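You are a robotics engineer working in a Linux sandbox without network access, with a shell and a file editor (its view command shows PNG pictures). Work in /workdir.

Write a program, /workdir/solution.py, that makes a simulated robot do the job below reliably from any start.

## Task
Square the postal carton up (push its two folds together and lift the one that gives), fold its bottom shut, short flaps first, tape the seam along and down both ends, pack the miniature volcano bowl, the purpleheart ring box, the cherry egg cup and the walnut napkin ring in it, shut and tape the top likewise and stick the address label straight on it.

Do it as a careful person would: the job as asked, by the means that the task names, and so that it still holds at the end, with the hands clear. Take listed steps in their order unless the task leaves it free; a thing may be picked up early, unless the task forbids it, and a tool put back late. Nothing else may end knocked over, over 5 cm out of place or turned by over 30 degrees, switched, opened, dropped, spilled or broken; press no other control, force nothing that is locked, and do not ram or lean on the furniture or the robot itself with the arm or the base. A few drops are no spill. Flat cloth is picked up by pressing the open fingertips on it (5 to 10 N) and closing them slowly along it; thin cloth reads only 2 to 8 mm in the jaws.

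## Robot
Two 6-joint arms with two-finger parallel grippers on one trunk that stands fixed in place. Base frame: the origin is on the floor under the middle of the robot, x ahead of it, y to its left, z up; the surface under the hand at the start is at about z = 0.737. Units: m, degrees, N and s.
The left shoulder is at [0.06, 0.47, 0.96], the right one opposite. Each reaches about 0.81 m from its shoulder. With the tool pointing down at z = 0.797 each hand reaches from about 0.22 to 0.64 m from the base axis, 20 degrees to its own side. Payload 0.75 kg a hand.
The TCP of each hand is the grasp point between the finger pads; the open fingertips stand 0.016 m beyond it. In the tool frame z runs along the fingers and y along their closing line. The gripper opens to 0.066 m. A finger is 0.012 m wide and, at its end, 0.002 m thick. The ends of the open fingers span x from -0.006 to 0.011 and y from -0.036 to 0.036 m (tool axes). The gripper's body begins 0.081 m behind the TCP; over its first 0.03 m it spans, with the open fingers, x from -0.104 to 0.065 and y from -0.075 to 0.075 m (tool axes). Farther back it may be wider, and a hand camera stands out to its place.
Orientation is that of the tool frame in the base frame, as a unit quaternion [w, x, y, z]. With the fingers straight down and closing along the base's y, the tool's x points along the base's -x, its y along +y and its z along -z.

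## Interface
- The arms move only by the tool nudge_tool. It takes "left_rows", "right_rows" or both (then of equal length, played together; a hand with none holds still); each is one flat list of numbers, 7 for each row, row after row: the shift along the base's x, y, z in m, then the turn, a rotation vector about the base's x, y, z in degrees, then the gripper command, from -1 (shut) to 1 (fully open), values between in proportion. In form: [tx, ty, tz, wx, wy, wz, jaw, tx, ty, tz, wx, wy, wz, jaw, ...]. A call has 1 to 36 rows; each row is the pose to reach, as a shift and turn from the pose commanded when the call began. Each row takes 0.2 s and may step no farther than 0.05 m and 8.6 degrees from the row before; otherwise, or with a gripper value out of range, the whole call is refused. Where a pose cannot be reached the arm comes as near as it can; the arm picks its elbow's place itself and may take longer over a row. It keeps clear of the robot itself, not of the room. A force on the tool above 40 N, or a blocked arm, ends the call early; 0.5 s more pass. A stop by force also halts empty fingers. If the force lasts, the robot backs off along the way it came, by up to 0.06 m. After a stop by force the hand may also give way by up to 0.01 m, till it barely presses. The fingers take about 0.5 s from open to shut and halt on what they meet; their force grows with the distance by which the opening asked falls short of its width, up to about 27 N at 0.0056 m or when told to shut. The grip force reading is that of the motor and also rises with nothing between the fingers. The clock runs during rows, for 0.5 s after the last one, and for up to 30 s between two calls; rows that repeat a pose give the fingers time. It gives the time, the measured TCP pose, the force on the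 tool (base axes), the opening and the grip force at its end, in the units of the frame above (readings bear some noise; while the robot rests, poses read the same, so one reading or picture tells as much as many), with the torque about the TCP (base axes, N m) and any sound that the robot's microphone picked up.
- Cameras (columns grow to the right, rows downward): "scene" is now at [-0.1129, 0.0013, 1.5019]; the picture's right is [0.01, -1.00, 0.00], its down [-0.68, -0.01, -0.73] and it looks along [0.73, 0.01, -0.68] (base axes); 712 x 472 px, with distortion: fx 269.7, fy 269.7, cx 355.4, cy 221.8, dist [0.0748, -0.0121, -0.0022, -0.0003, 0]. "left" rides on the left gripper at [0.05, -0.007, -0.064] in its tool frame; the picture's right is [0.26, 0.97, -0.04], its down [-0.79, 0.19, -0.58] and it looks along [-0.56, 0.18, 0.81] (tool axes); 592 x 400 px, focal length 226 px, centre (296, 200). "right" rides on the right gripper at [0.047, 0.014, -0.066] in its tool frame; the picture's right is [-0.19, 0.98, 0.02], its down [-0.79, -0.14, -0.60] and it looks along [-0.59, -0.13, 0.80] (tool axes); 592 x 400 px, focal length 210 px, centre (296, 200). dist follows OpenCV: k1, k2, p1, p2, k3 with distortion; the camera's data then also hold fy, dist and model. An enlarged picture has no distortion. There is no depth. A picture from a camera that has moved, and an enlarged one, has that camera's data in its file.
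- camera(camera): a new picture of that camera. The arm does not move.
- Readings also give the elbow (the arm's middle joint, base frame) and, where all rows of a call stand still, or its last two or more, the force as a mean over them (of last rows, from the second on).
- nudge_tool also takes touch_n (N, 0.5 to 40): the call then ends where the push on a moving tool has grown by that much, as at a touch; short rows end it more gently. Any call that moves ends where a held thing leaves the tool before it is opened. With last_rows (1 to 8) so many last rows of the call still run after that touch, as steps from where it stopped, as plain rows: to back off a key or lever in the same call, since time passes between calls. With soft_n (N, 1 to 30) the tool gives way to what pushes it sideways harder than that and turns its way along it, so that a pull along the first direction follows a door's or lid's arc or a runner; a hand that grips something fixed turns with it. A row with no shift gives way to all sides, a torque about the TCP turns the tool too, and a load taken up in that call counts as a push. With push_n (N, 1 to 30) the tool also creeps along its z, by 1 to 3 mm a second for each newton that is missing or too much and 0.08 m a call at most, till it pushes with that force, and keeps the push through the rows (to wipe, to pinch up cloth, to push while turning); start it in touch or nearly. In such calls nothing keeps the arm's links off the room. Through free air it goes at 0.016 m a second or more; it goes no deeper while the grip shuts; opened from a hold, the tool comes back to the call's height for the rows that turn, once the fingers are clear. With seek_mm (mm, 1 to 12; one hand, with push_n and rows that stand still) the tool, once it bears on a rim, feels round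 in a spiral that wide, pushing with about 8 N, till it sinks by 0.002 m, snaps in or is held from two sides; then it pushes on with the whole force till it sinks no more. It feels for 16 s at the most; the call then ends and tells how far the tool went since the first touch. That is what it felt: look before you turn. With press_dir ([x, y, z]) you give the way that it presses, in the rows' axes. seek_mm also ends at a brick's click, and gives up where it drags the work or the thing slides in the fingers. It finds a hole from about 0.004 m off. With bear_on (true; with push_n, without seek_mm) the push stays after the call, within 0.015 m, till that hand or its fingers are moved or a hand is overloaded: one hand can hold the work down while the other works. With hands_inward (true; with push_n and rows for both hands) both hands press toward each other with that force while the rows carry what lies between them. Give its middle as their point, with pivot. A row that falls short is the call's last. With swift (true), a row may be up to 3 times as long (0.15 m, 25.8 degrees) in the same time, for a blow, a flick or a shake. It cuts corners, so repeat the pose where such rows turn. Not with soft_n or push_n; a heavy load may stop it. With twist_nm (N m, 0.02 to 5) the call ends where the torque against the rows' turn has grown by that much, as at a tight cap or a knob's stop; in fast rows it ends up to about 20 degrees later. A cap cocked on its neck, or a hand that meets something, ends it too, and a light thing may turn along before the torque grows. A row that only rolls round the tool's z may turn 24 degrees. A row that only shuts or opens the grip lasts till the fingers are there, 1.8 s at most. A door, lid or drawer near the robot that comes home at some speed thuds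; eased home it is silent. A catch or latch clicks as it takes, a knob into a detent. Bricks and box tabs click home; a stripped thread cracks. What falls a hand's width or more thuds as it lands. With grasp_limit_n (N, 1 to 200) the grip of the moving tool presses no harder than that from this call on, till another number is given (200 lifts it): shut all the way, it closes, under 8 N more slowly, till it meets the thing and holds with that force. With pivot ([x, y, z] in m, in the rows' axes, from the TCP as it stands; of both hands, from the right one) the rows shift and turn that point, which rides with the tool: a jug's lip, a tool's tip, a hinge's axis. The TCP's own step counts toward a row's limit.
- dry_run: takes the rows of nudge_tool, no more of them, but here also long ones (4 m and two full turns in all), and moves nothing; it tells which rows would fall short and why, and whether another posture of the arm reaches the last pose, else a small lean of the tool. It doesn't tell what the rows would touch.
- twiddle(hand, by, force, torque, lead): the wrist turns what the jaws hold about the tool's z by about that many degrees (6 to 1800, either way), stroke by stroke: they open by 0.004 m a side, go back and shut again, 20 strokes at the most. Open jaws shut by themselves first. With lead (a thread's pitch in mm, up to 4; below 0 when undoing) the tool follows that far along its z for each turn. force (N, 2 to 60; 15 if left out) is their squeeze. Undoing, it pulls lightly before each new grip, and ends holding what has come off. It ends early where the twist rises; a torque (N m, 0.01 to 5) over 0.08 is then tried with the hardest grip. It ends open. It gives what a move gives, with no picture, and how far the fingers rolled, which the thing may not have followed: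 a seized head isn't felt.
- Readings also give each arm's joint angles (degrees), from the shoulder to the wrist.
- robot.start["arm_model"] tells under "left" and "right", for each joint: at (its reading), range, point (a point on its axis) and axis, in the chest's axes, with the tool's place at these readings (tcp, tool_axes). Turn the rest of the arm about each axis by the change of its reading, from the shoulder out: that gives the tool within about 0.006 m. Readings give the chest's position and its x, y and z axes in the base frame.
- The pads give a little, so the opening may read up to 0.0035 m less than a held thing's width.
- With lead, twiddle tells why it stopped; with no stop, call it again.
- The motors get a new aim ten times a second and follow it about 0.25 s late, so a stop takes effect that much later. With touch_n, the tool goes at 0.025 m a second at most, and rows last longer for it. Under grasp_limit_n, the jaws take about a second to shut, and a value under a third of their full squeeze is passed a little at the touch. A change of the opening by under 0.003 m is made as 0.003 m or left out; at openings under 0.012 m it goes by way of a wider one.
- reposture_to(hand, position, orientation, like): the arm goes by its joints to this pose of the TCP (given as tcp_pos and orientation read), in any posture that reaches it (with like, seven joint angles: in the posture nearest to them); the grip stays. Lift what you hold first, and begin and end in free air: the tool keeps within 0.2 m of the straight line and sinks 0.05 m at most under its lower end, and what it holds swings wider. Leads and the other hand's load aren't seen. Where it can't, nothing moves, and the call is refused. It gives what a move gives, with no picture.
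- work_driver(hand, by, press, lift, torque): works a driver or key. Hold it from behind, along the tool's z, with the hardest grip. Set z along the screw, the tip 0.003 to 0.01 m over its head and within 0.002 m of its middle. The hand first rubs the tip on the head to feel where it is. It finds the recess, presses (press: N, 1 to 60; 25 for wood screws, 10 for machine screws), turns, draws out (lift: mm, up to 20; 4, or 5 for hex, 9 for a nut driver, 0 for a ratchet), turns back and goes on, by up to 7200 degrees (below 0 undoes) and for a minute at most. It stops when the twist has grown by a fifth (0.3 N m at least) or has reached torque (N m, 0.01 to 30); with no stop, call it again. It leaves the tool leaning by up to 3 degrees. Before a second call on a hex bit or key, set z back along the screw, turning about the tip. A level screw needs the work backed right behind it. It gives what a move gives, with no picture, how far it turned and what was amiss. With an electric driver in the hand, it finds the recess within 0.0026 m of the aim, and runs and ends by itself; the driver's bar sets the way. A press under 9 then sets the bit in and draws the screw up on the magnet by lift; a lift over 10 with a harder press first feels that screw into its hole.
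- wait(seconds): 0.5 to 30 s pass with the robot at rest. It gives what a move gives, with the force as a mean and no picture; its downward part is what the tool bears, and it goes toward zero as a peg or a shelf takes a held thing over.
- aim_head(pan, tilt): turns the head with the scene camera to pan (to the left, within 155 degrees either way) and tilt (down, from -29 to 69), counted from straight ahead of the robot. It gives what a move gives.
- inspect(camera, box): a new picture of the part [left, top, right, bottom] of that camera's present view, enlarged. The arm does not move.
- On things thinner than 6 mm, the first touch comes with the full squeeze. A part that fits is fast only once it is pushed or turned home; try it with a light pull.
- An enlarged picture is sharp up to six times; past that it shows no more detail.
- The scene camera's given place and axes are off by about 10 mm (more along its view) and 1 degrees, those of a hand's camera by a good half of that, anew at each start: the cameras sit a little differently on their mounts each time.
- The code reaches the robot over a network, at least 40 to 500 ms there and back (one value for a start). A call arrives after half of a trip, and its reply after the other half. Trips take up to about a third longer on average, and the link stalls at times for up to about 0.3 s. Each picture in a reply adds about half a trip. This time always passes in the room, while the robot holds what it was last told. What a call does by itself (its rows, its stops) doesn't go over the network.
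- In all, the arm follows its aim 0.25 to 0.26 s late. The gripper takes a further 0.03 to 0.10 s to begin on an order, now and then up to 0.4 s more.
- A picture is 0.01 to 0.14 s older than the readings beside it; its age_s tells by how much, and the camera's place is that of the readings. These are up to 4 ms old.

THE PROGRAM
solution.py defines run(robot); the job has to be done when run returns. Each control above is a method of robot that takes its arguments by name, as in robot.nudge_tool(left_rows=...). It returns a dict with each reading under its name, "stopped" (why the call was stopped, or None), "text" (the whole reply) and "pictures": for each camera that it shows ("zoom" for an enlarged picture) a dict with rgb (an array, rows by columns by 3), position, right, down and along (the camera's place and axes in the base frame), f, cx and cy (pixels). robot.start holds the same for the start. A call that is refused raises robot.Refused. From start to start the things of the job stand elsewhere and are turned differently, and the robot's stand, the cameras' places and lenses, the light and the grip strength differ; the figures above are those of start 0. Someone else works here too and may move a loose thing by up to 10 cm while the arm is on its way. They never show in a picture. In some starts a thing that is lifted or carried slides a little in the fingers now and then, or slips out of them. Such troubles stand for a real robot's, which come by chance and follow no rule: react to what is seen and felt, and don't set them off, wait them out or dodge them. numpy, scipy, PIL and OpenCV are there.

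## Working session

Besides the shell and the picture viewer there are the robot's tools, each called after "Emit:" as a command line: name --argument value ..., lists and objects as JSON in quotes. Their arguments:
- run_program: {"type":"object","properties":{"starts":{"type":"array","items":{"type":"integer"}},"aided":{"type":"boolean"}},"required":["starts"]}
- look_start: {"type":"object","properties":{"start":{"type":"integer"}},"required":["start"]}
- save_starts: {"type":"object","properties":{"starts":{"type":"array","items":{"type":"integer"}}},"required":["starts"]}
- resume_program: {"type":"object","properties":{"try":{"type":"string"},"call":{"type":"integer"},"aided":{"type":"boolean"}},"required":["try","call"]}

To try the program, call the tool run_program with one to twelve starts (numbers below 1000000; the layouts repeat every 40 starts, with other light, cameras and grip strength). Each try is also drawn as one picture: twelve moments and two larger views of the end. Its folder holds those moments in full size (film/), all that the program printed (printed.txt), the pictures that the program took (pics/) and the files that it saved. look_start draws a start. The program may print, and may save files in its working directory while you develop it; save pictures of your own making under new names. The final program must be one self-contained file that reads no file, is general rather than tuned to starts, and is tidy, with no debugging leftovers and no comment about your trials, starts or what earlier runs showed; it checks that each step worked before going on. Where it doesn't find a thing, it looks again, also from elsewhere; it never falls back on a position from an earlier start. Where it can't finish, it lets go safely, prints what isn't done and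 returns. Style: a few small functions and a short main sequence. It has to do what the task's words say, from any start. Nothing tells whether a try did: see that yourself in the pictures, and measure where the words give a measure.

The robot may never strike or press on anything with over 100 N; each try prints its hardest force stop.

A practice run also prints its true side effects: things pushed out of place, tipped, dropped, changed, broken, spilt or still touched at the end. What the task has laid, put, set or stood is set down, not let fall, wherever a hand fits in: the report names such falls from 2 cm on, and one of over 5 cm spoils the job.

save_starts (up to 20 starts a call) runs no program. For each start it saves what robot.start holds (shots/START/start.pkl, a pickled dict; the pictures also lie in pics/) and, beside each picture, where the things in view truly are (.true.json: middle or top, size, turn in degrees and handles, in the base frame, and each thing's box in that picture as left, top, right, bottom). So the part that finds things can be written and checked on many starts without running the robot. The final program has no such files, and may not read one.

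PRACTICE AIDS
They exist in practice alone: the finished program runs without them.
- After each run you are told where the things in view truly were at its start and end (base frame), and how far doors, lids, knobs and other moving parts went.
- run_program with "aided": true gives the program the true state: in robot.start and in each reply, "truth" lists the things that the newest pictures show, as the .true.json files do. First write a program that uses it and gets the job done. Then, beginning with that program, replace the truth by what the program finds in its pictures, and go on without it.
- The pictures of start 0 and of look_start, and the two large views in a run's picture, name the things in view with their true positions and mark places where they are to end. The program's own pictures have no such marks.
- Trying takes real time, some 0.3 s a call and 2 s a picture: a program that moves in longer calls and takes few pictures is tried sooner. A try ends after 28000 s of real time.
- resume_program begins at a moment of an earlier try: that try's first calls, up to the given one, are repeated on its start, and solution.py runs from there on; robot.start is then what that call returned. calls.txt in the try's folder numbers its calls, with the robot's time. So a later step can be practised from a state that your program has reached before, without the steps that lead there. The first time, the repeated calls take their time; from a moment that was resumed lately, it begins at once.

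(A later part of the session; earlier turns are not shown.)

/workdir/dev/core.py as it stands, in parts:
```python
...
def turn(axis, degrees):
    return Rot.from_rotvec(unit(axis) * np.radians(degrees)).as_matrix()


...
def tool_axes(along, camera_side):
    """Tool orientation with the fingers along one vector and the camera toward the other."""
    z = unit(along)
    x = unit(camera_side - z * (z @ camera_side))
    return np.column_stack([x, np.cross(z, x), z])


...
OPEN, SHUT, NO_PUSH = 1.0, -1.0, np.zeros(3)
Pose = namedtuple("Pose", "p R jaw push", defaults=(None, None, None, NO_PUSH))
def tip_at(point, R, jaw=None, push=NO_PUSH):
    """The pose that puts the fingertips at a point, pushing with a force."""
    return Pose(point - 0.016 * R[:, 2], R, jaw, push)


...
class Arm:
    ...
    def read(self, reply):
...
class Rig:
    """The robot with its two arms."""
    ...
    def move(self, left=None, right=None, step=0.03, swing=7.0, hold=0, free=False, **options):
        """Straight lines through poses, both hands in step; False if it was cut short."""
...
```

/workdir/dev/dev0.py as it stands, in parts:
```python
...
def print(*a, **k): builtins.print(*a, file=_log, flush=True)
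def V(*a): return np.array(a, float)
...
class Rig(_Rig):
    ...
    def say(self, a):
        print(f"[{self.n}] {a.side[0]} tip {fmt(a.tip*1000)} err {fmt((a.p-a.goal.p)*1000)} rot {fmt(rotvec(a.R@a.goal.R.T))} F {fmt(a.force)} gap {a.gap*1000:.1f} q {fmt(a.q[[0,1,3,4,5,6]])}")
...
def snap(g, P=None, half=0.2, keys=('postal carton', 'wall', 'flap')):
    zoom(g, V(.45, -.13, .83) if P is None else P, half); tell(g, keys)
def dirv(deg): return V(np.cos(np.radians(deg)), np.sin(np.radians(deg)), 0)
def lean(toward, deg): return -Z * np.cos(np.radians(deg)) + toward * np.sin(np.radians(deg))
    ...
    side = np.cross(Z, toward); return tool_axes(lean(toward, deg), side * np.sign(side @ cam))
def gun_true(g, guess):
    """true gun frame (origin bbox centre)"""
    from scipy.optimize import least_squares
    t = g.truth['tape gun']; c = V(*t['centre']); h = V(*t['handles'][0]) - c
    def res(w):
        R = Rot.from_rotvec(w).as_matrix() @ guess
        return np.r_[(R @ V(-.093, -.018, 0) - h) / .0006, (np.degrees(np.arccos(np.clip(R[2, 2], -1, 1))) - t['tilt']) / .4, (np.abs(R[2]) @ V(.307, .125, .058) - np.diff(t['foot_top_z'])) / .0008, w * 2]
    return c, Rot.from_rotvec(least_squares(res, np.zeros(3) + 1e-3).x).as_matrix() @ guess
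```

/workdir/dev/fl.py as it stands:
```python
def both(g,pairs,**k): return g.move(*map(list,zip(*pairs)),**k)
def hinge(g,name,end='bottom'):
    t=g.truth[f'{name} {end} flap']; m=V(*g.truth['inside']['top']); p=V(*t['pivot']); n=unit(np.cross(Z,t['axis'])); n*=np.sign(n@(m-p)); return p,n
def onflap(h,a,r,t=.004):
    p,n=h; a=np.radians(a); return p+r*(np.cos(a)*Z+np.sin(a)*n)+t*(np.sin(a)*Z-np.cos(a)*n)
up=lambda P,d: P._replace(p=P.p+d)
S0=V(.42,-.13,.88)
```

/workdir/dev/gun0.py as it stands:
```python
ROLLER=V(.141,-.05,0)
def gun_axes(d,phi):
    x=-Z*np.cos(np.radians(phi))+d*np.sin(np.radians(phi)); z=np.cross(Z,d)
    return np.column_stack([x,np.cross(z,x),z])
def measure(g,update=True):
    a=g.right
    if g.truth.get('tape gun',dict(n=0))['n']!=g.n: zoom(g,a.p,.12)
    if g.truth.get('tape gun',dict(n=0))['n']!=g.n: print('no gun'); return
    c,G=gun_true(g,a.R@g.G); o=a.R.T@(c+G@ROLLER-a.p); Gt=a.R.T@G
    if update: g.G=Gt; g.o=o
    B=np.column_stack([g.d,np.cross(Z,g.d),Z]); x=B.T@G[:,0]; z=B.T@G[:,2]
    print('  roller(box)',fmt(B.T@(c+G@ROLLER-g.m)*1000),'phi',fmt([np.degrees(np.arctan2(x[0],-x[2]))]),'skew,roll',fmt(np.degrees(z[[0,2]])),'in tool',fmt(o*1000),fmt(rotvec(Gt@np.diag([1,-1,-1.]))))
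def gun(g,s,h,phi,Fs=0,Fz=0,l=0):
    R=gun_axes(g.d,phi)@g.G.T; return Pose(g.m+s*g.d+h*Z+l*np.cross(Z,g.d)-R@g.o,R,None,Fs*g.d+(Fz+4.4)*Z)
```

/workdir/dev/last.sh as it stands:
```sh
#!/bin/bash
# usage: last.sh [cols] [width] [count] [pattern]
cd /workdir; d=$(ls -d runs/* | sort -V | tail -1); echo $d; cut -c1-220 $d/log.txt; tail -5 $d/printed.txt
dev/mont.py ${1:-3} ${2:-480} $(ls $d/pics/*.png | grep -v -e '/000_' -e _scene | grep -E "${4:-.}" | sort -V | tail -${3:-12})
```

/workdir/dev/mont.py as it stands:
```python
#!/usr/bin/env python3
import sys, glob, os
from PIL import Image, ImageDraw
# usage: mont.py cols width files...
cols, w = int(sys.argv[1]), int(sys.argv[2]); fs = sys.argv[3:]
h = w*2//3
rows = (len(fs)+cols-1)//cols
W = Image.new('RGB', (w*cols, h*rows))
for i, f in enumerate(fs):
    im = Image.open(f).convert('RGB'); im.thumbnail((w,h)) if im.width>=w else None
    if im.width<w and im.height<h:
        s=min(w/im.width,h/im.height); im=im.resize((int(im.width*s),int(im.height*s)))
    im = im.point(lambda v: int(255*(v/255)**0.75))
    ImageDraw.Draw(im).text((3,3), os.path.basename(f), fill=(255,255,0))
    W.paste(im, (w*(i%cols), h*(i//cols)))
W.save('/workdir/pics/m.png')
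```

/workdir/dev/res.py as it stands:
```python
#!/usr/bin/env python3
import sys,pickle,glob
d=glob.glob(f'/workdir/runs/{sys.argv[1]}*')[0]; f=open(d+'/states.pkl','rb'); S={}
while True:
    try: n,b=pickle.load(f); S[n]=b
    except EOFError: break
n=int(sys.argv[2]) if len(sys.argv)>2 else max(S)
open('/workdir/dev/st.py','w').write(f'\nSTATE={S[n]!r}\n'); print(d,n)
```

View /workdir/pics/m.png

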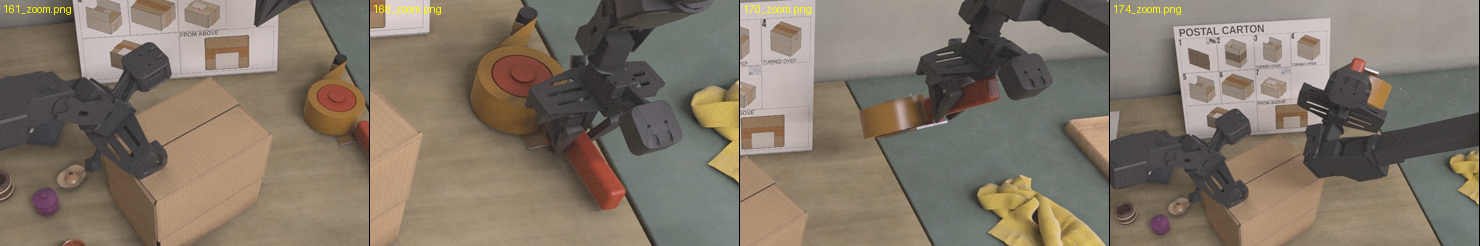

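```bash
cd /workdir/dev; ./res.py 036 134; python3 - <<'E'
s=open('dev0.py').read()
s=s[:s.index('def gun_true')]+'''def gun_true(g, guess):
    from scipy.optimize import least_squares
    t = g.truth['tape gun']; c = V(*t['centre']); h = V(*t['handles'][0]) - c
    def res(w):
        R = Rot.from_rotvec(w).as_matrix() @ guess
        return np.r_[(R @ V(-.093, -.018, 0) - h) / .0006, (np.degrees(np.arccos(np.clip(R[2, 2], -1, 1))) - t['tilt']) / .4, (np.abs(R[2]) @ V(.307, .125, .058) - np.diff(t['foot_top_z'])) / .001, np.cross(R[:,1],g.right.R[:,1]) * 40]
    return c, Rot.from_rotvec(min((least_squares(res, g.right.R[:,1]*k + 1e-3) for k in (-.7,0,.7)),key=lambda r:r.cost).x).as_matrix() @ guess
'''
open('dev0.py','w').write(s)
E
cat > e3.py <<'E'
def run(robot):
    g = Rig(robot); T=g.T; g.G=turn(Y,-47)@np.diag([1,-1,-1.]); measure(g)
    E=g.m-.1*g.d
    def look(P=E): snap(g,P,.11,('postal','bottom flap')); measure(g,False); print([k for k,t in g.truth.items() if t['n']==g.n and 'flap' not in k and 'wall' not in k])
    g.move(right=gun(g,-.17,.0,0)); measure(g)
    g.move(right=gun(g,-.14,-.04,0),free=True); look()
    g.move(right=gun(g,-.122,-.04,0,2),step=.005); look()
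    g.move(right=gun(g,-.122,-.01,0,2),step=.005); look()
    g.move(right=[gun(g,-.122,0,0,2),gun(g,-.118,.009,0,2,-2),gun(g,-.11,.012,0,1,-4),gun(g,-.07,.012,0,1,-4)],step=.005); look()
    g.move(right=[gun(g,-.07,.06,0)],step=.005); look()
E
./mk.sh core.py dev0.py st.py fl.py gun0.py e3.py
```

```text
/workdir/runs/036_start18 134
```

Emit:
resume_program --try "036_start18" --call 134 --aided true

```text
start 18: the program ran to its end; ended at 336 s after 12 calls; force stops 0; side effects: pk carton back bottom is still touched; pk carton front bottom is still touched; pk gun is still touched; picture: runs/037_start18/film.png
truly, at the start (base frame, m): postal carton middle [0.412, -0.072, 0.746], turned -111.0 degrees; miniature volcano bowl middle [0.454, 0.081, 0.755], turned 130.0 degrees; postal carton inside top [0.37, -0.057, 0.822], turned -111.0 degrees; purpleheart ring box middle [0.403, 0.127, 0.764], turned -103.0 degrees; cherry egg cup middle [0.287, 0.081, 0.763], turned 120.0 degrees; walnut napkin ring middle [0.451, 0.211, 0.761], turned -16.0 degrees; address label middle [0.581, 0.16, 0.819], turned -106.0 degrees; postal carton back bottom flap middle [0.276, -0.181, 0.755], turned to 0.0 degrees (shut 90.0, open 0.0); postal carton back wall middle [0.359, -0.213, 0.755], turned to 178.0 degrees (shut 90.0, open 0.0); postal carton front bottom flap middle [0.329, -0.041, 0.746], turned to 0.0 degrees (shut 90.0, open 0.0); postal carton left bottom flap middle [0.343, -0.014, 0.752], turned to 0.0 degrees (shut 90.0, open 0.0); postal carton left wall middle [0.423, -0.044, 0.752], turned to 2.0 degrees (shut 90.0, open 0.0); jaw screw middle [0.369, 0.294, 0.778], turned -169.0 degrees; postal carton back top flap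 middle [0.442, -0.244, 0.755], turned to 0.0 degrees (shut 90.0, open 0.0); postal carton front top flap middle [0.495, -0.104, 0.746], turned to 0.0 degrees (shut 90.0, open 0.0); jaw screw middle [0.414, 0.303, 0.778], turned -169.0 degrees
truly, at the end (base frame, m): postal carton middle [0.307, -0.145, 0.87], turned -64.0 degrees; miniature volcano bowl middle [0.454, 0.083, 0.755], turned 131.0 degrees; postal carton inside top [0.376, -0.111, 0.915], turned -64.0 degrees; purpleheart ring box middle [0.403, 0.127, 0.764], turned -103.0 degrees; cherry egg cup middle [0.287, 0.081, 0.763], turned 120.0 degrees; walnut napkin ring middle [0.451, 0.211, 0.761], turned -16.0 degrees; address label middle [0.581, 0.16, 0.819], turned -106.0 degrees; postal carton left bottom flap middle [0.346, -0.052, 0.915], turned to 93.4 degrees (shut 90.0, open 0.0); postal carton front bottom flap middle [0.342, -0.128, 0.921], turned to 90.4 degrees (shut 90.0, open 0.0); postal carton left wall middle [0.33, -0.017, 0.87], turned to 88.0 degrees (shut 90.0, open 0.0); postal carton back bottom flap middle [0.413, -0.098, 0.921], turned to 89.5 degrees (shut 90.0, open 0.0); red tape gun middle [0.423, -0.217, 1.122], turned 172.0 degrees; postal carton back wall middle [0.447, -0.081, 0.87], turned to 92.0 degrees (shut 90.0, open 0.0); postal carton right bottom flap middle [0.409, -0.174, 0.916], turned to 91.6 degrees (shut 90.0, open 0.0); postal carton left top flap middle [0.33, -0.017, 0.785], turned to 0.0 degrees (shut 90.0, open 0.0); postal carton front top flap middle [0.308, -0.145, 0.782], turned to 0.5 degrees (shut 90.0, open 0.0)
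truly, parts that move: postal carton back bottom flap turns from 90 (shut) to 0 (open) degrees: 0 at the start, 0 to 89.5 on the way, 89.5 at the end; postal carton back wall turns from 90 (shut) to 0 (open) degrees: 178 at the start, 92 to 178 on the way, 92 at the end; postal carton front bottom flap turns from 90 (shut) to 0 (open) degrees: 0 at the start, 0 to 90.4 on the way, 90.4 at the end; postal carton left bottom flap turns from 90 (shut) to 0 (open) degrees: 0 at the start, 0 to 93.4 on the way, 93.4 at the end; postal carton left wall turns from 90 (shut) to 0 (open) degrees: 2 at the start, 2 to 88 on the way, 88 at the end; postal carton back top flap turns from 90 (shut) to 0 (open) degrees: 0 at the start, 0 to 0 on the way, 0 at the end; postal carton front top flap turns from 90 (shut) to 0 (open) degrees: 0 at the start, 0 to 0.5 on the way, 0.5 at the end; postal carton right bottom flap turns from 90 (shut) to 0 (open) degrees: 91.6 at the start, 91.6 to 91.6 on the way, 91.6 at the end
```

```bash
cd /workdir; dev/last.sh 3 480 5
```

```text
runs/037_start18
  roller(box) -263 203 -28 phi 21 skew,roll 17 38 in tool 144 34 142 -1 -48 0
[135] r tip 480 -289 1118 err -1 -1 5 rot 0 -0 -0 F 7 3 -0 gap 21.7 q 24 -9 96 -1 50 0
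  roller(box) -174 -0 4 phi -0 skew,roll 1 0 in tool 145 30 143 0 -48 0
[136] r tip 467 -259 1081 err -0 -0 7 rot 0 -0 0 F 0 0 -2 gap 21.7 q 29 -9 104 -4 42 6
  T 138 bbf:89 fbf:90 lbf:93 postal carton [0.307, -0.145, 0.87] yaw -64.0 tilt 90 rbf:92
  roller(box) -140 -3 -34 phi 0 skew,roll -1 -1 in tool 145 30 144 -0 -48 -0
['postal carton', 'miniature volcano bowl', 'inside', 'purpleheart ring box', 'cherry egg cup', 'walnut napkin ring', 'address label', 'tape gun']
[139] r tip 459 -240 1076 err -1 2 1 rot -0 -0 0 F -4 -5 -7 gap 21.7 q 33 -8 104 -9 42 12
  T 140 bbf:89 fbf:90 lbf:93 postal carton [0.307, -0.145, 0.87] yaw -64.0 tilt 90 rbf:92
  roller(box) -121 0 -39 phi -0 skew,roll -1 -0 in tool 146 30 142 -0 -48 0
['postal carton', 'miniature volcano bowl', 'inside', 'purpleheart ring box', 'cherry egg cup', 'walnut napkin ring', 'address label', 'tape gun']
[141] r tip 457 -239 1107 err -2 3 3 rot -1 -0 1 F 0 -1 -9 gap 21.7 q 33 -8 98 -7 48 9
  T 142 bbf:89 fbf:90 lbf:93 postal carton [0.307, -0.145, 0.87] yaw -64.0 tilt 90 rbf:92
  roller(box) -121 2 -7 phi -0 skew,roll -1 0 in tool 146 30 142 0 -48 0
['postal carton', 'miniature volcano bowl', 'inside', 'purpleheart ring box', 'cherry egg cup', 'walnut napkin ring', 'address label', 'tape gun']
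  ! 143 ['heard: rip']
[143] r tip 448 -209 1124 err 9 -13 -3 rot -2 -1 -1 F -1 -8 -5 gap 23.1 q 40 -6 92 -16 54 20
  T 144 bbf:90 fbf:90 lbf:93 postal carton [0.307, -0.145, 0.87] yaw -64.0 tilt 90 rbf:92
  roller(box) -114 0 4 phi -8 skew,roll -0 1 in tool 150 10 144 1 -47 -6
['postal carton', 'miniature volcano bowl', 'inside', 'purpleheart ring box', 'cherry egg cup', 'walnut napkin ring', 'address label', 'tape gun']
[145] r tip 435 -190 1176 err -3 5 1 rot -0 0 1 F -5 -4 -9 gap 21.7 q 42 -4 80 -12 64 18
  T 146 bbf:90 fbf:90 lbf:93 postal carton [0.307, -0.145, 0.87] yaw -64.0 tilt 90 rbf:92
  roller(box) -63 4 58 phi 0 skew,roll -2 1 in tool 149 30 144 -1 -47 -0
['postal carton', 'miniature volcano bowl', 'inside', 'purpleheart ring box', 'cherry egg cup', 'walnut napkin ring', 'address label', 'tape gun']
```

View /workdir/pics/m.png

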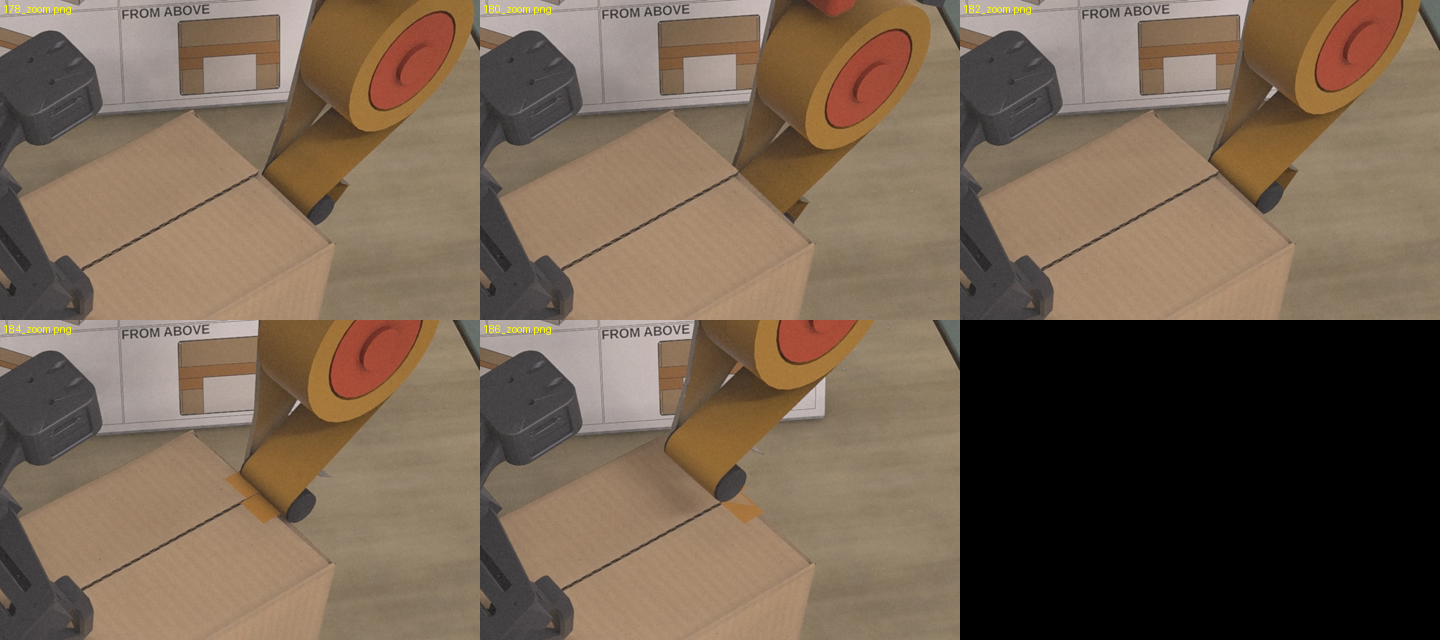

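```bash
cd /workdir/dev
./res.py 037 142; cat > e3.py <<'E'
def run(robot):
    g = Rig(robot); T=g.T; g.verbose=False
    def look(s=0): snap(g,g.m+s*g.d,.11,('postal','t bottom flap','k bottom flap')); measure(g,False); g.say(g.right)
    g.move(right=[gun(g,-.122,0.004,0,1),gun(g,-.116,.014,0,1),gun(g,-.10,.014,0,1,-1),gun(g,-.09,.012,0,1,-4)],step=.005); look(-.05)
    g.move(right=[gun(g,-.05,.012,0,1,-4)],step=.005); look(-.05)
    g.move(right=[gun(g,0,.012,0,1,-4)],step=.005); look()
    n=np.cross(Z,g.d); L=g.left
    g.move(Pose(L.goal.p+.05*Z+.02*g.d),step=.01); look()
    R=tool_axes(lean(-dirv(155),45),Z*-1); P=g.m+.058*n+.04*g.d
    g.move(tip_at(P+.04*Z,R,SHUT),free=True); g.move(tip_at(P+.002*Z,R,SHUT,-8*Z),step=.008); g.say(L)
    g.move(right=[gun(g,.06,.012,0,1,-4)],step=.005); look(.05)
    g.move(right=[gun(g,.11,.012,0,1,-4)],step=.005); look(.05)
E
./mk.sh core.py dev0.py st.py fl.py gun0.py e3.py
```

```text
/workdir/runs/037_start18 142
```

Emit:
resume_program --try "037_start18" --call 142 --aided true

```text
start 18: the program ran to its end; ended at 352 s after 15 calls; force stops 0; side effects: pk carton front bottom is still touched; pk gun is still touched; picture: runs/038_start18/film.png
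truly, at the start (base frame, m): postal carton middle [0.412, -0.072, 0.746], turned -111.0 degrees; miniature volcano bowl middle [0.454, 0.081, 0.755], turned 130.0 degrees; postal carton inside top [0.37, -0.057, 0.822], turned -111.0 degrees; purpleheart ring box middle [0.403, 0.127, 0.764], turned -103.0 degrees; cherry egg cup middle [0.287, 0.081, 0.763], turned 120.0 degrees; walnut napkin ring middle [0.451, 0.211, 0.761], turned -16.0 degrees; address label middle [0.581, 0.16, 0.819], turned -106.0 degrees; postal carton back bottom flap middle [0.276, -0.181, 0.755], turned to 0.0 degrees (shut 90.0, open 0.0); postal carton back wall middle [0.359, -0.213, 0.755], turned to 178.0 degrees (shut 90.0, open 0.0); postal carton front bottom flap middle [0.329, -0.041, 0.746], turned to 0.0 degrees (shut 90.0, open 0.0); postal carton left bottom flap middle [0.343, -0.014, 0.752], turned to 0.0 degrees (shut 90.0, open 0.0); postal carton left wall middle [0.423, -0.044, 0.752], turned to 2.0 degrees (shut 90.0, open 0.0); jaw screw middle [0.369, 0.294, 0.778], turned -169.0 degrees; postal carton back top flap middle [0.442, -0.244, 0.755], turned to 0.0 degrees (shut 90.0, open 0.0); postal carton front top flap middle [0.495, -0.104, 0.746], turned to 0.0 degrees (shut 90.0, open 0.0); jaw screw middle [0.414, 0.303, 0.778], turned -169.0 degrees
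truly, at the end (base frame, m): postal carton middle [0.303, -0.141, 0.87], turned -65.0 degrees; miniature volcano bowl middle [0.454, 0.083, 0.755], turned 131.0 degrees; postal carton inside top [0.373, -0.109, 0.915], turned -65.0 degrees; purpleheart ring box middle [0.403, 0.127, 0.764], turned -103.0 degrees; cherry egg cup middle [0.287, 0.081, 0.763], turned 120.0 degrees; walnut napkin ring middle [0.451, 0.211, 0.761], turned -16.0 degrees; address label middle [0.581, 0.16, 0.819], turned -106.0 degrees; postal carton front bottom flap middle [0.338, -0.125, 0.921], turned to 90.4 degrees (shut 90.0, open 0.0); postal carton left bottom flap middle [0.344, -0.049, 0.915], turned to 93.4 degrees (shut 90.0, open 0.0); red tape gun middle [0.347, -0.054, 1.072], turned -142.0 degrees; postal carton left wall middle [0.33, -0.014, 0.87], turned to 88.0 degrees (shut 90.0, open 0.0); postal carton back bottom flap middle [0.41, -0.097, 0.921], turned to 90.4 degrees (shut 90.0, open 0.0); postal carton right bottom flap middle [0.404, -0.173, 0.916], turned to 91.6 degrees (shut 90.0, open 0.0); postal carton front top flap middle [0.304, -0.141, 0.782], turned to 0.6 degrees (shut 90.0, open 0.0); postal carton back wall middle [0.445, -0.081, 0.87], turned to 92.0 degrees (shut 90.0, open 0.0); postal carton right wall middle [0.419, -0.208, 0.87], turned to 88.0 degrees (shut 90.0, open 0.0)
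truly, parts that move: postal carton back bottom flap turns from 90 (shut) to 0 (open) degrees: 0 at the start, 0 to 90.4 on the way, 90.4 at the end; postal carton back wall turns from 90 (shut) to 0 (open) degrees: 178 at the start, 92 to 178 on the way, 92 at the end; postal carton front bottom flap turns from 90 (shut) to 0 (open) degrees: 0 at the start, 0 to 90.4 on the way, 90.4 at the end; postal carton left bottom flap turns from 90 (shut) to 0 (open) degrees: 0 at the start, 0 to 93.4 on the way, 93.4 at the end; postal carton left wall turns from 90 (shut) to 0 (open) degrees: 2 at the start, 2 to 88 on the way, 88 at the end; postal carton back top flap turns from 90 (shut) to 0 (open) degrees: 0 at the start, 0 to 0 on the way, 0 at the end; postal carton front top flap turns from 90 (shut) to 0 (open) degrees: 0 at the start, 0 to 0.6 on the way, 0.6 at the end; postal carton right bottom flap turns from 90 (shut) to 0 (open) degrees: 91.6 at the start, 91.6 to 91.6 on the way, 91.6 at the end
```

```bash
cd /workdir; dev/last.sh 3 480 6
```

```text
runs/038_start18
  ! 143 ['heard: rip']
  T 145 bbf:90 fbf:90 lbf:93 postal carton [0.307, -0.145, 0.87] yaw -64.0 tilt 90 rbf:92
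  roller(box) -87 0 12 phi 0 skew,roll 0 0 in tool 146 30 143 0 -48 0
[145] r tip 445 -211 1127 err -1 2 0 rot 0 0 -0 F -4 -4 -3 gap 21.7 q 38 -7 93 -12 53 18
  ! 146 ['heard: rip, rip']
  T 147 bbf:90 fbf:90 lbf:93 postal carton [0.307, -0.145, 0.87] yaw -64.0 tilt 90 rbf:92
  roller(box) -47 0 12 phi 0 skew,roll 0 0 in tool 146 30 143 -0 -48 0
[147] r tip 429 -174 1127 err -1 3 1 rot 0 0 -0 F -4 -5 -3 gap 21.7 q 45 -5 90 -17 55 25
  ! 148 ['heard: rip']
  T 149 bbf:90 fbf:90 lbf:93 postal carton [0.307, -0.145, 0.87] yaw -64.0 tilt 90 rbf:92
  roller(box) 1 0 12 phi 0 skew,roll -1 -0 in tool 146 29 143 -0 -48 0
[149] r tip 409 -129 1128 err -1 2 1 rot 0 -0 0 F -3 -5 -3 gap 21.7 q 52 -1 86 -22 58 34
  T 151 bbf:90 fbf:90 lbf:93 postal carton [0.303, -0.141, 0.87] yaw -65.0 tilt 90 rbf:92
  roller(box) 1 1 12 phi -0 skew,roll -0 -0 in tool 147 27 143 0 -48 -1
[151] r tip 407 -128 1128 err -2 3 1 rot 0 -0 -0 F -3 -4 -2 gap 21.7 q 53 -1 86 -22 58 34
[153] l tip 310 -98 923 err 2 1 -2 rot 1 -0 0 F 0 1 12 gap 0.0 q 78 38 69 -45 53 74
  ! 154 ['heard: rip, rip']
  T 155 bbf:90 fbf:90 lbf:93 postal carton [0.303, -0.141, 0.87] yaw -65.0 tilt 90 rbf:92
  roller(box) 60 0 12 phi 0 skew,roll -1 -0 in tool 147 28 143 -0 -47 -0
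[155] r tip 384 -75 1128 err -1 1 1 rot 0 -0 0 F -2 -6 -2 gap 21.7 q 60 5 78 -26 62 41
  ! 156 ['heard: rip']
  T 157 bbf:90 fbf:90 lbf:93 postal carton [0.303, -0.141, 0.87] yaw -65.0 tilt 90 rbf:92
  roller(box) 116 6 9 phi 0 skew,roll -1 1 in tool 152 33 142 -1 -47 -0
[157] r tip 362 -29 1128 err -2 2 1 rot 0 -0 0 F -3 -7 -3 gap 21.7 q 66 12 70 -29 67 45
```

View /workdir/pics/m.png

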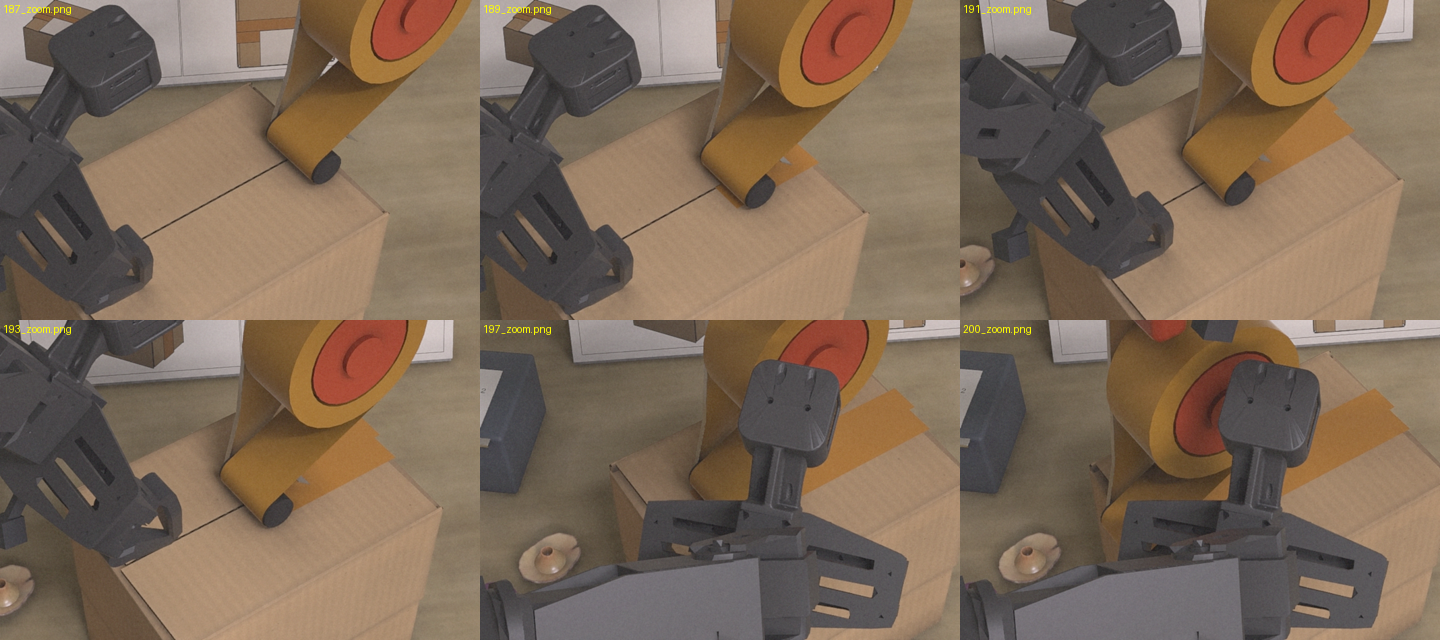

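```bash
cd /workdir/dev; ./res.py 038 155; cat > e3.py <<'E'
def run(robot):
    g = Rig(robot); T=g.T; g.verbose=False
    def look(s=.11): snap(g,g.m+s*g.d,.08,('postal',)); measure(g,False); g.say(g.right)
    n=np.cross(Z,g.d); L=g.left
    g.move(Pose(L.goal.p+.03*Z),step=.01)
    R=tool_axes(lean(-dirv(160),60),Z*-1); P=g.m+.062*n-.05*g.d
    g.move(tip_at(P+.03*Z,R,SHUT),free=True); g.move(tip_at(P+.004*Z,R,SHUT,-8*Z),step=.008); g.say(L)
    g.move(right=[gun(g,.10,.012,0,0,-4)],step=.005); look()
    for s,h,F,Fz in ((.112,.010,-1,-2),(.118,.004,-1.5,-1),(.121,-.004,-2,0),(.121,-.012,-2,0),(.121,-.02,-2,0)):
        g.move(right=[gun(g,s,h,0,F,Fz)],step=.004); look()
    g.move(right=[gun(g,.16,-.02,0)],step=.006); look()
    g.move(right=[gun(g,.16,.1,0)],step=.01); look()
E
./mk.sh core.py dev0.py st.py fl.py gun0.py e3.py
```

```text
/workdir/runs/038_start18 155
```

Emit:
resume_program --try "038_start18" --call 155 --aided true

```text
start 18: the program ran to its end; ended at 375 s after 21 calls; force stops 0; side effects: pk carton front bottom is still touched; pk gun is still touched; picture: runs/039_start18/film.png
truly, at the start (base frame, m): postal carton middle [0.412, -0.072, 0.746], turned -111.0 degrees; miniature volcano bowl middle [0.454, 0.081, 0.755], turned 130.0 degrees; postal carton inside top [0.37, -0.057, 0.822], turned -111.0 degrees; purpleheart ring box middle [0.403, 0.127, 0.764], turned -103.0 degrees; cherry egg cup middle [0.287, 0.081, 0.763], turned 120.0 degrees; walnut napkin ring middle [0.451, 0.211, 0.761], turned -16.0 degrees; address label middle [0.581, 0.16, 0.819], turned -106.0 degrees; postal carton back bottom flap middle [0.276, -0.181, 0.755], turned to 0.0 degrees (shut 90.0, open 0.0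); postal carton back wall middle [0.359, -0.213, 0.755], turned to 178.0 degrees (shut 90.0, open 0.0); postal carton front bottom flap middle [0.329, -0.041, 0.746], turned to 0.0 degrees (shut 90.0, open 0.0); postal carton left bottom flap middle [0.343, -0.014, 0.752], turned to 0.0 degrees (shut 90.0, open 0.0); postal carton left wall middle [0.423, -0.044, 0.752], turned to 2.0 degrees (shut 90.0, open 0.0); jaw screw middle [0.369, 0.294, 0.778], turned -169.0 degrees; postal carton back top flap middle [0.442, -0.244, 0.755], turned to 0.0 degrees (shut 90.0, open 0.0); postal carton front top flap middle [0.495, -0.104, 0.746], turned to 0.0 degrees (shut 90.0, open 0.0); jaw screw middle [0.414, 0.303, 0.778], turned -169.0 degrees
truly, at the end (base frame, m): postal carton middle [0.309, -0.14, 0.87], turned -68.0 degrees; miniature volcano bowl middle [0.454, 0.083, 0.755], turned 131.0 degrees; postal carton inside top [0.38, -0.111, 0.915], turned -68.0 degrees; purpleheart ring box middle [0.403, 0.127, 0.764], turned -103.0 degrees; cherry egg cup middle [0.287, 0.081, 0.763], turned 120.0 degrees; walnut napkin ring middle [0.451, 0.211, 0.761], turned -16.0 degrees; address label middle [0.581, 0.16, 0.819], turned -106.0 degrees; postal carton front bottom flap middle [0.345, -0.126, 0.921], turned to 90.4 degrees (shut 90.0, open 0.0); red tape gun middle [0.327, -0.012, 1.136], turned -131.0 degrees; postal carton right wall middle [0.421, -0.213, 0.87], turned to 88.0 degrees (shut 90.0, open 0.0); postal carton back bottom flap middle [0.418, -0.102, 0.921], turned to 90.3 degrees (shut 90.0, open 0.0); postal carton left bottom flap middle [0.355, -0.05, 0.915], turned to 93.4 degrees (shut 90.0, open 0.0); postal carton back wall middle [0.454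, -0.087, 0.87], turned to 92.0 degrees (shut 90.0, open 0.0); postal carton left wall middle [0.342, -0.014, 0.87], turned to 88.0 degrees (shut 90.0, open 0.0); postal carton left top flap middle [0.342, -0.014, 0.785], turned to 0.0 degrees (shut 90.0, open 0.0)
truly, parts that move: postal carton back bottom flap turns from 90 (shut) to 0 (open) degrees: 0 at the start, 0 to 90.4 on the way, 90.3 at the end; postal carton back wall turns from 90 (shut) to 0 (open) degrees: 178 at the start, 92 to 178 on the way, 92 at the end; postal carton front bottom flap turns from 90 (shut) to 0 (open) degrees: 0 at the start, 0 to 90.4 on the way, 90.4 at the end; postal carton left bottom flap turns from 90 (shut) to 0 (open) degrees: 0 at the start, 0 to 93.4 on the way, 93.4 at the end; postal carton left wall turns from 90 (shut) to 0 (open) degrees: 2 at the start, 2 to 88 on the way, 88 at the end; postal carton back top flap turns from 90 (shut) to 0 (open) degrees: 0 at the start, 0 to 0 on the way, 0 at the end; postal carton front top flap turns from 90 (shut) to 0 (open) degrees: 0 at the start, 0 to 0.6 on the way, 0.5 at the end; postal carton right bottom flap turns from 90 (shut) to 0 (open) degrees: 91.6 at the start, 91.6 to 91.6 on the way, 91.6 at the end
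```

```bash
cd /workdir; dev/last.sh 4 380 8 | grep -v ' T '
```

```text
runs/039_start18
  !! limit 157 left -99 sing 58 79 51 0 43 -52 61 74
  !! limit 158 left -99 sing 65 80 66 0 22 -56 65 72
[158] l tip 341 -182 923 err 0 2 -4 rot 0 1 1 F 0 3 4 gap 0.0 q 80 67 21 -55 66 72
  ! 159 ['heard: rip']
  roller(box) 97 -1 12 phi 0 skew,roll 0 0 in tool 148 28 143 0 -47 0
[161] r tip 371 -41 1129 err 2 -1 2 rot 0 -0 -0 F -3 -7 -3 gap 21.7 q 64 10 71 -28 66 44
  roller(box) 106 -2 12 phi 0 skew,roll 1 0 in tool 148 28 143 -0 -47 0
[163] r tip 368 -32 1128 err 4 -2 4 rot 0 -0 -1 F -2 -6 -3 gap 21.7 q 65 12 69 -29 67 46
  roller(box) 117 -2 6 phi 0 skew,roll 0 -0 in tool 148 26 142 0 -47 -0
[165] r tip 362 -22 1122 err 1 1 4 rot 1 -0 -0 F -0 2 -1 gap 21.7 q 66 13 70 -30 66 47
  roller(box) 121 -2 -5 phi 1 skew,roll 0 -0 in tool 146 29 143 -0 -48 0
[167] r tip 361 -21 1110 err 2 -0 -0 rot 1 0 -1 F -0 1 -2 gap 21.7 q 67 13 71 -30 65 48
  ! 168 ['heard: snap']
  roller(box) 121 -1 -10 phi 1 skew,roll -0 -0 in tool 147 29 143 -0 -47 0
[169] r tip 361 -20 1105 err 2 0 3 rot 0 -0 -0 F 2 7 4 gap 21.7 q 67 13 72 -30 64 49
  roller(box) 120 -1 -10 phi 1 skew,roll -0 -0 in tool 149 28 141 -1 -47 0
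[171] r tip 361 -23 1105 err 1 -2 11 rot 1 -1 -1 F 3 7 5 gap 21.7 q 67 12 74 -31 62 50
  roller(box) 154 10 -20 phi -1 skew,roll -0 3 in tool 154 26 137 -0 -45 -1
[173] r tip 343 14 1096 err -0 -1 1 rot 0 -0 -0 F -2 -9 -8 gap 21.7 q 70 18 66 -32 67 52
  !! limit 174 right -99 sing 68 70 29 0 28 -29 91 37
  ! 174 ['right hand out of reach, approached as far as the arm can: row 14 (row 14: the arm is stretched; short by 0.009 m and 0.0 degrees)']
  roller(box) 158 17 71 phi -2 skew,roll -1 5 in tool 153 28 138 -0 -45 -1
[176] r tip 342 19 1186 err -0 -0 -3 rot -0 0 -0 F -1 -4 -5 gap 21.7 q 71 36 17 -29 97 34
```

View /workdir/pics/m.png

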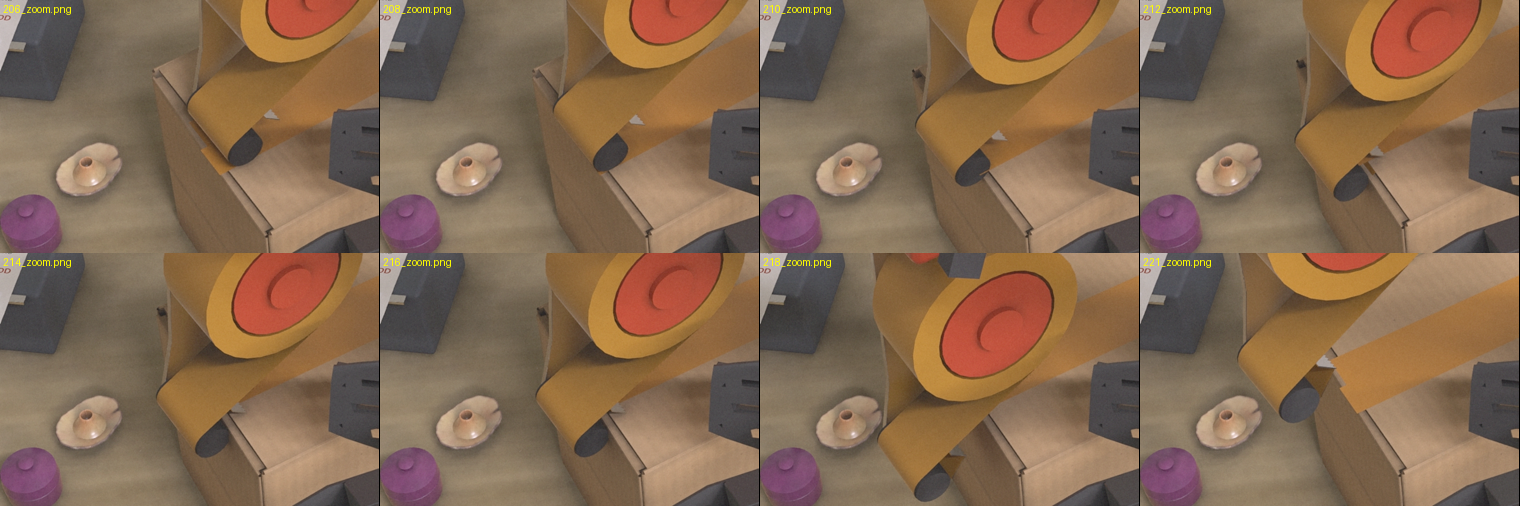

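```bash
cd /workdir/dev
./res.py 037 136; cat > e3.py <<'E'
def run(robot):
    g = Rig(robot); T=g.T; g.verbose=False
    def look(s=-.1): snap(g,g.m+s*g.d,.08,('postal',)); measure(g,False); g.say(g.right)
    for h in (-.06,-.045,-.03,-.018):
        g.move(right=gun(g,-.135,h,5),step=.008)
        for s,F in ((-.119,2),(-.113,3.5)):
            g.move(right=gun(g,s,h,5,F),step=.005); look()
    g.move(right=gun(g,-.16,-.018,5),step=.008); look()
E
./mk.sh core.py dev0.py st.py fl.py gun0.py e3.py
```

```text
/workdir/runs/037_start18 136
```

Emit:
resume_program --try "037_start18" --call 136 --aided true

```text
start 18: the program ran to its end; ended at 347 s after 23 calls; force stops 0; side effects: pk carton back bottom is still touched; pk carton front bottom is still touched; pk gun is still touched; picture: runs/040_start18/film.png
truly, at the start (base frame, m): postal carton middle [0.412, -0.072, 0.746], turned -111.0 degrees; miniature volcano bowl middle [0.454, 0.081, 0.755], turned 130.0 degrees; postal carton inside top [0.37, -0.057, 0.822], turned -111.0 degrees; purpleheart ring box middle [0.403, 0.127, 0.764], turned -103.0 degrees; cherry egg cup middle [0.287, 0.081, 0.763], turned 120.0 degrees; walnut napkin ring middle [0.451, 0.211, 0.761], turned -16.0 degrees; address label middle [0.581, 0.16, 0.819], turned -106.0 degrees; postal carton back bottom flap middle [0.276, -0.181, 0.755], turned to 0.0 degrees (shut 90.0, open 0.0); postal carton back wall middle [0.359, -0.213, 0.755], turned to 178.0 degrees (shut 90.0, open 0.0); postal carton front bottom flap middle [0.329, -0.041, 0.746], turned to 0.0 degrees (shut 90.0, open 0.0); postal carton left bottom flap middle [0.343, -0.014, 0.752], turned to 0.0 degrees (shut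 90.0, open 0.0); postal carton left wall middle [0.423, -0.044, 0.752], turned to 2.0 degrees (shut 90.0, open 0.0); jaw screw middle [0.369, 0.294, 0.778], turned -169.0 degrees; postal carton back top flap middle [0.442, -0.244, 0.755], turned to 0.0 degrees (shut 90.0, open 0.0); postal carton front top flap middle [0.495, -0.104, 0.746], turned to 0.0 degrees (shut 90.0, open 0.0); jaw screw middle [0.414, 0.303, 0.778], turned -169.0 degrees
truly, at the end (base frame, m): postal carton middle [0.307, -0.145, 0.87], turned -64.0 degrees; miniature volcano bowl middle [0.454, 0.083, 0.755], turned 131.0 degrees; postal carton inside top [0.376, -0.111, 0.915], turned -64.0 degrees; purpleheart ring box middle [0.403, 0.127, 0.764], turned -103.0 degrees; cherry egg cup middle [0.287, 0.081, 0.763], turned 120.0 degrees; walnut napkin ring middle [0.451, 0.211, 0.761], turned -16.0 degrees; address label middle [0.581, 0.16, 0.819], turned -106.0 degrees; postal carton left bottom flap middle [0.346, -0.052, 0.915], turned to 93.4 degrees (shut 90.0, open 0.0); postal carton front bottom flap middle [0.342, -0.128, 0.921], turned to 90.4 degrees (shut 90.0, open 0.0); postal carton left wall middle [0.33, -0.017, 0.87], turned to 88.0 degrees (shut 90.0, open 0.0); postal carton back bottom flap middle [0.413, -0.098, 0.922], turned to 89.3 degrees (shut 90.0, open 0.0); red tape gun middle [0.472, -0.311, 1.045], turned 76.0 degrees; postal carton back wall middle [0.447, -0.081, 0.87], turned to 92.0 degrees (shut 90.0, open 0.0); postal carton right bottom flap middle [0.409, -0.174, 0.916], turned to 91.6 degrees (shut 90.0, open 0.0); postal carton left top flap middle [0.33, -0.017, 0.785], turned to 0.0 degrees (shut 90.0, open 0.0); postal carton front top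 flap middle [0.308, -0.145, 0.782], turned to 0.4 degrees (shut 90.0, open 0.0)
truly, parts that move: postal carton back bottom flap turns from 90 (shut) to 0 (open) degrees: 0 at the start, 0 to 89.3 on the way, 89.3 at the end; postal carton back wall turns from 90 (shut) to 0 (open) degrees: 178 at the start, 92 to 178 on the way, 92 at the end; postal carton front bottom flap turns from 90 (shut) to 0 (open) degrees: 0 at the start, 0 to 90.4 on the way, 90.4 at the end; postal carton left bottom flap turns from 90 (shut) to 0 (open) degrees: 0 at the start, 0 to 93.4 on the way, 93.4 at the end; postal carton left wall turns from 90 (shut) to 0 (open) degrees: 2 at the start, 2 to 88 on the way, 88 at the end; postal carton back top flap turns from 90 (shut) to 0 (open) degrees: 0 at the start, 0 to 0 on the way, 0 at the end; postal carton front top flap turns from 90 (shut) to 0 (open) degrees: 0 at the start, 0 to 0.4 on the way, 0.4 at the end; postal carton right bottom flap turns from 90 (shut) to 0 (open) degrees: 91.6 at the start, 91.6 to 91.6 on the way, 91.6 at the end
```

```bash
cd /workdir; dev/last.sh 5 300 9 | grep -v ' T '
```

```text
runs/040_start18
  roller(box) -122 -9 -67 phi 5 skew,roll -0 -2 in tool 139 30 152 -0 -50 -0
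[140] r tip 465 -256 1047 err -0 -1 -4 rot -1 0 0 F -2 -4 -5 gap 21.7 q 27 -8 109 3 37 3
  roller(box) -122 -7 -68 phi 3 skew,roll -1 -2 in tool 140 30 151 0 -50 -0
[142] r tip 464 -253 1047 err 1 -4 -4 rot -1 -0 1 F -3 -7 -6 gap 21.7 q 28 -8 109 1 37 4
  roller(box) -121 -13 -43 phi 4 skew,roll -1 -3 in tool 140 28 152 -0 -50 -1
[145] r tip 465 -254 1072 err -0 1 6 rot 0 -1 0 F 1 -2 -5 gap 21.7 q 27 -9 106 3 39 3
  roller(box) -120 -13 -43 phi 3 skew,roll -1 -3 in tool 140 28 151 -0 -50 -1
[147] r tip 463 -251 1072 err 1 -2 6 rot -1 -1 0 F -4 -5 -8 gap 21.8 q 28 -9 106 0 39 5
  roller(box) -121 -11 -28 phi 4 skew,roll -1 -3 in tool 140 28 152 0 -50 -1
[150] r tip 464 -254 1087 err -1 1 5 rot -0 -1 0 F -1 -3 -6 gap 21.8 q 27 -9 103 2 43 3
  roller(box) -121 -12 -28 phi 3 skew,roll -1 -3 in tool 140 28 151 -0 -50 -1
[152] r tip 464 -251 1087 err 1 -2 6 rot -1 -1 0 F -1 -7 -7 gap 21.8 q 28 -9 103 1 42 4
  roller(box) -121 -11 -18 phi 4 skew,roll 0 -3 in tool 139 28 152 0 -50 -1
[155] r tip 464 -253 1096 err -1 1 3 rot -0 -1 0 F -1 -2 -6 gap 21.8 q 28 -9 101 2 45 4
  roller(box) -121 -12 -17 phi 3 skew,roll -1 -3 in tool 140 28 151 0 -50 -1
[157] r tip 463 -251 1098 err 1 -1 5 rot -1 -1 1 F -2 -6 -9 gap 21.8 q 28 -9 101 1 45 5
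  roller(box) -160 -11 -15 phi 4 skew,roll -1 -3 in tool 139 29 151 0 -50 -1
[159] r tip 480 -291 1099 err -2 1 6 rot 0 -1 1 F -6 -1 -6 gap 21.8 q 20 -9 101 10 46 -7
```

View /workdir/pics/m.png

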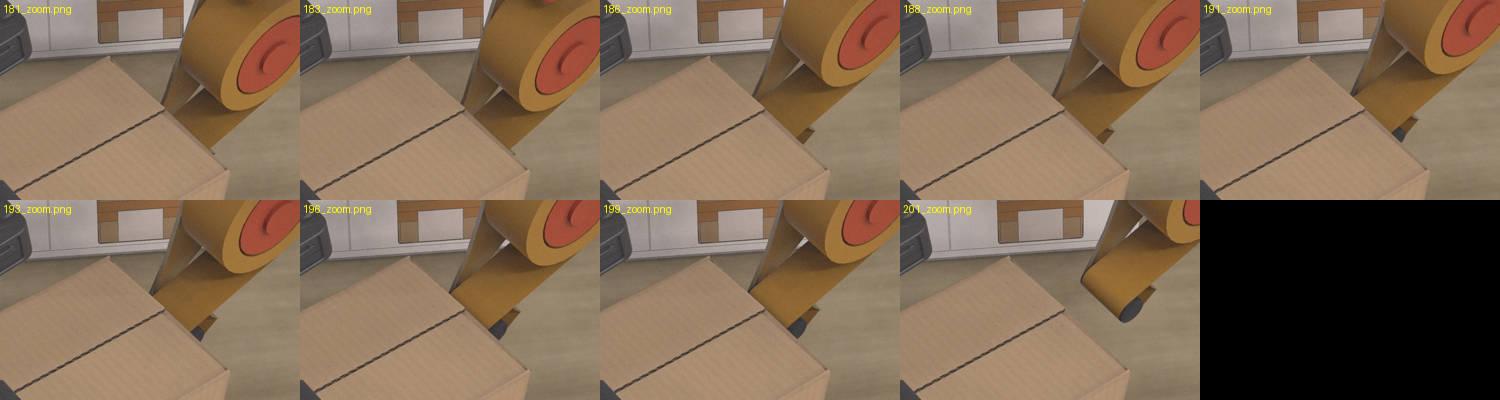

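```bash
cd /workdir/dev; ./res.py 037 136; cat > e3.py <<'E'
def run(robot):
    g = Rig(robot); T=g.T; g.verbose=False
    def look(s=-.1): snap(g,g.m+s*g.d,.08,('postal',)); measure(g); g.say(g.right)
    h=-.025
    for phi,tr in ((0,((-.115,3),(-.10,5),(-.09,6))),(40,((-.118,2),(-.11,4),(-.105,6)))):
        g.move(right=gun(g,-.135,h,phi),step=.008); measure(g); o=g.o; G=g.G
        for s,F in tr:
            g.o=o; g.G=G; g.move(right=gun(g,s,h,phi,F),step=.005); look()
        g.o=o; g.G=G; g.move(right=gun(g,-.14,h,phi),step=.008)
    look()
E
./mk.sh core.py dev0.py st.py fl.py gun0.py e3.py
```

```text
/workdir/runs/037_start18 136
```

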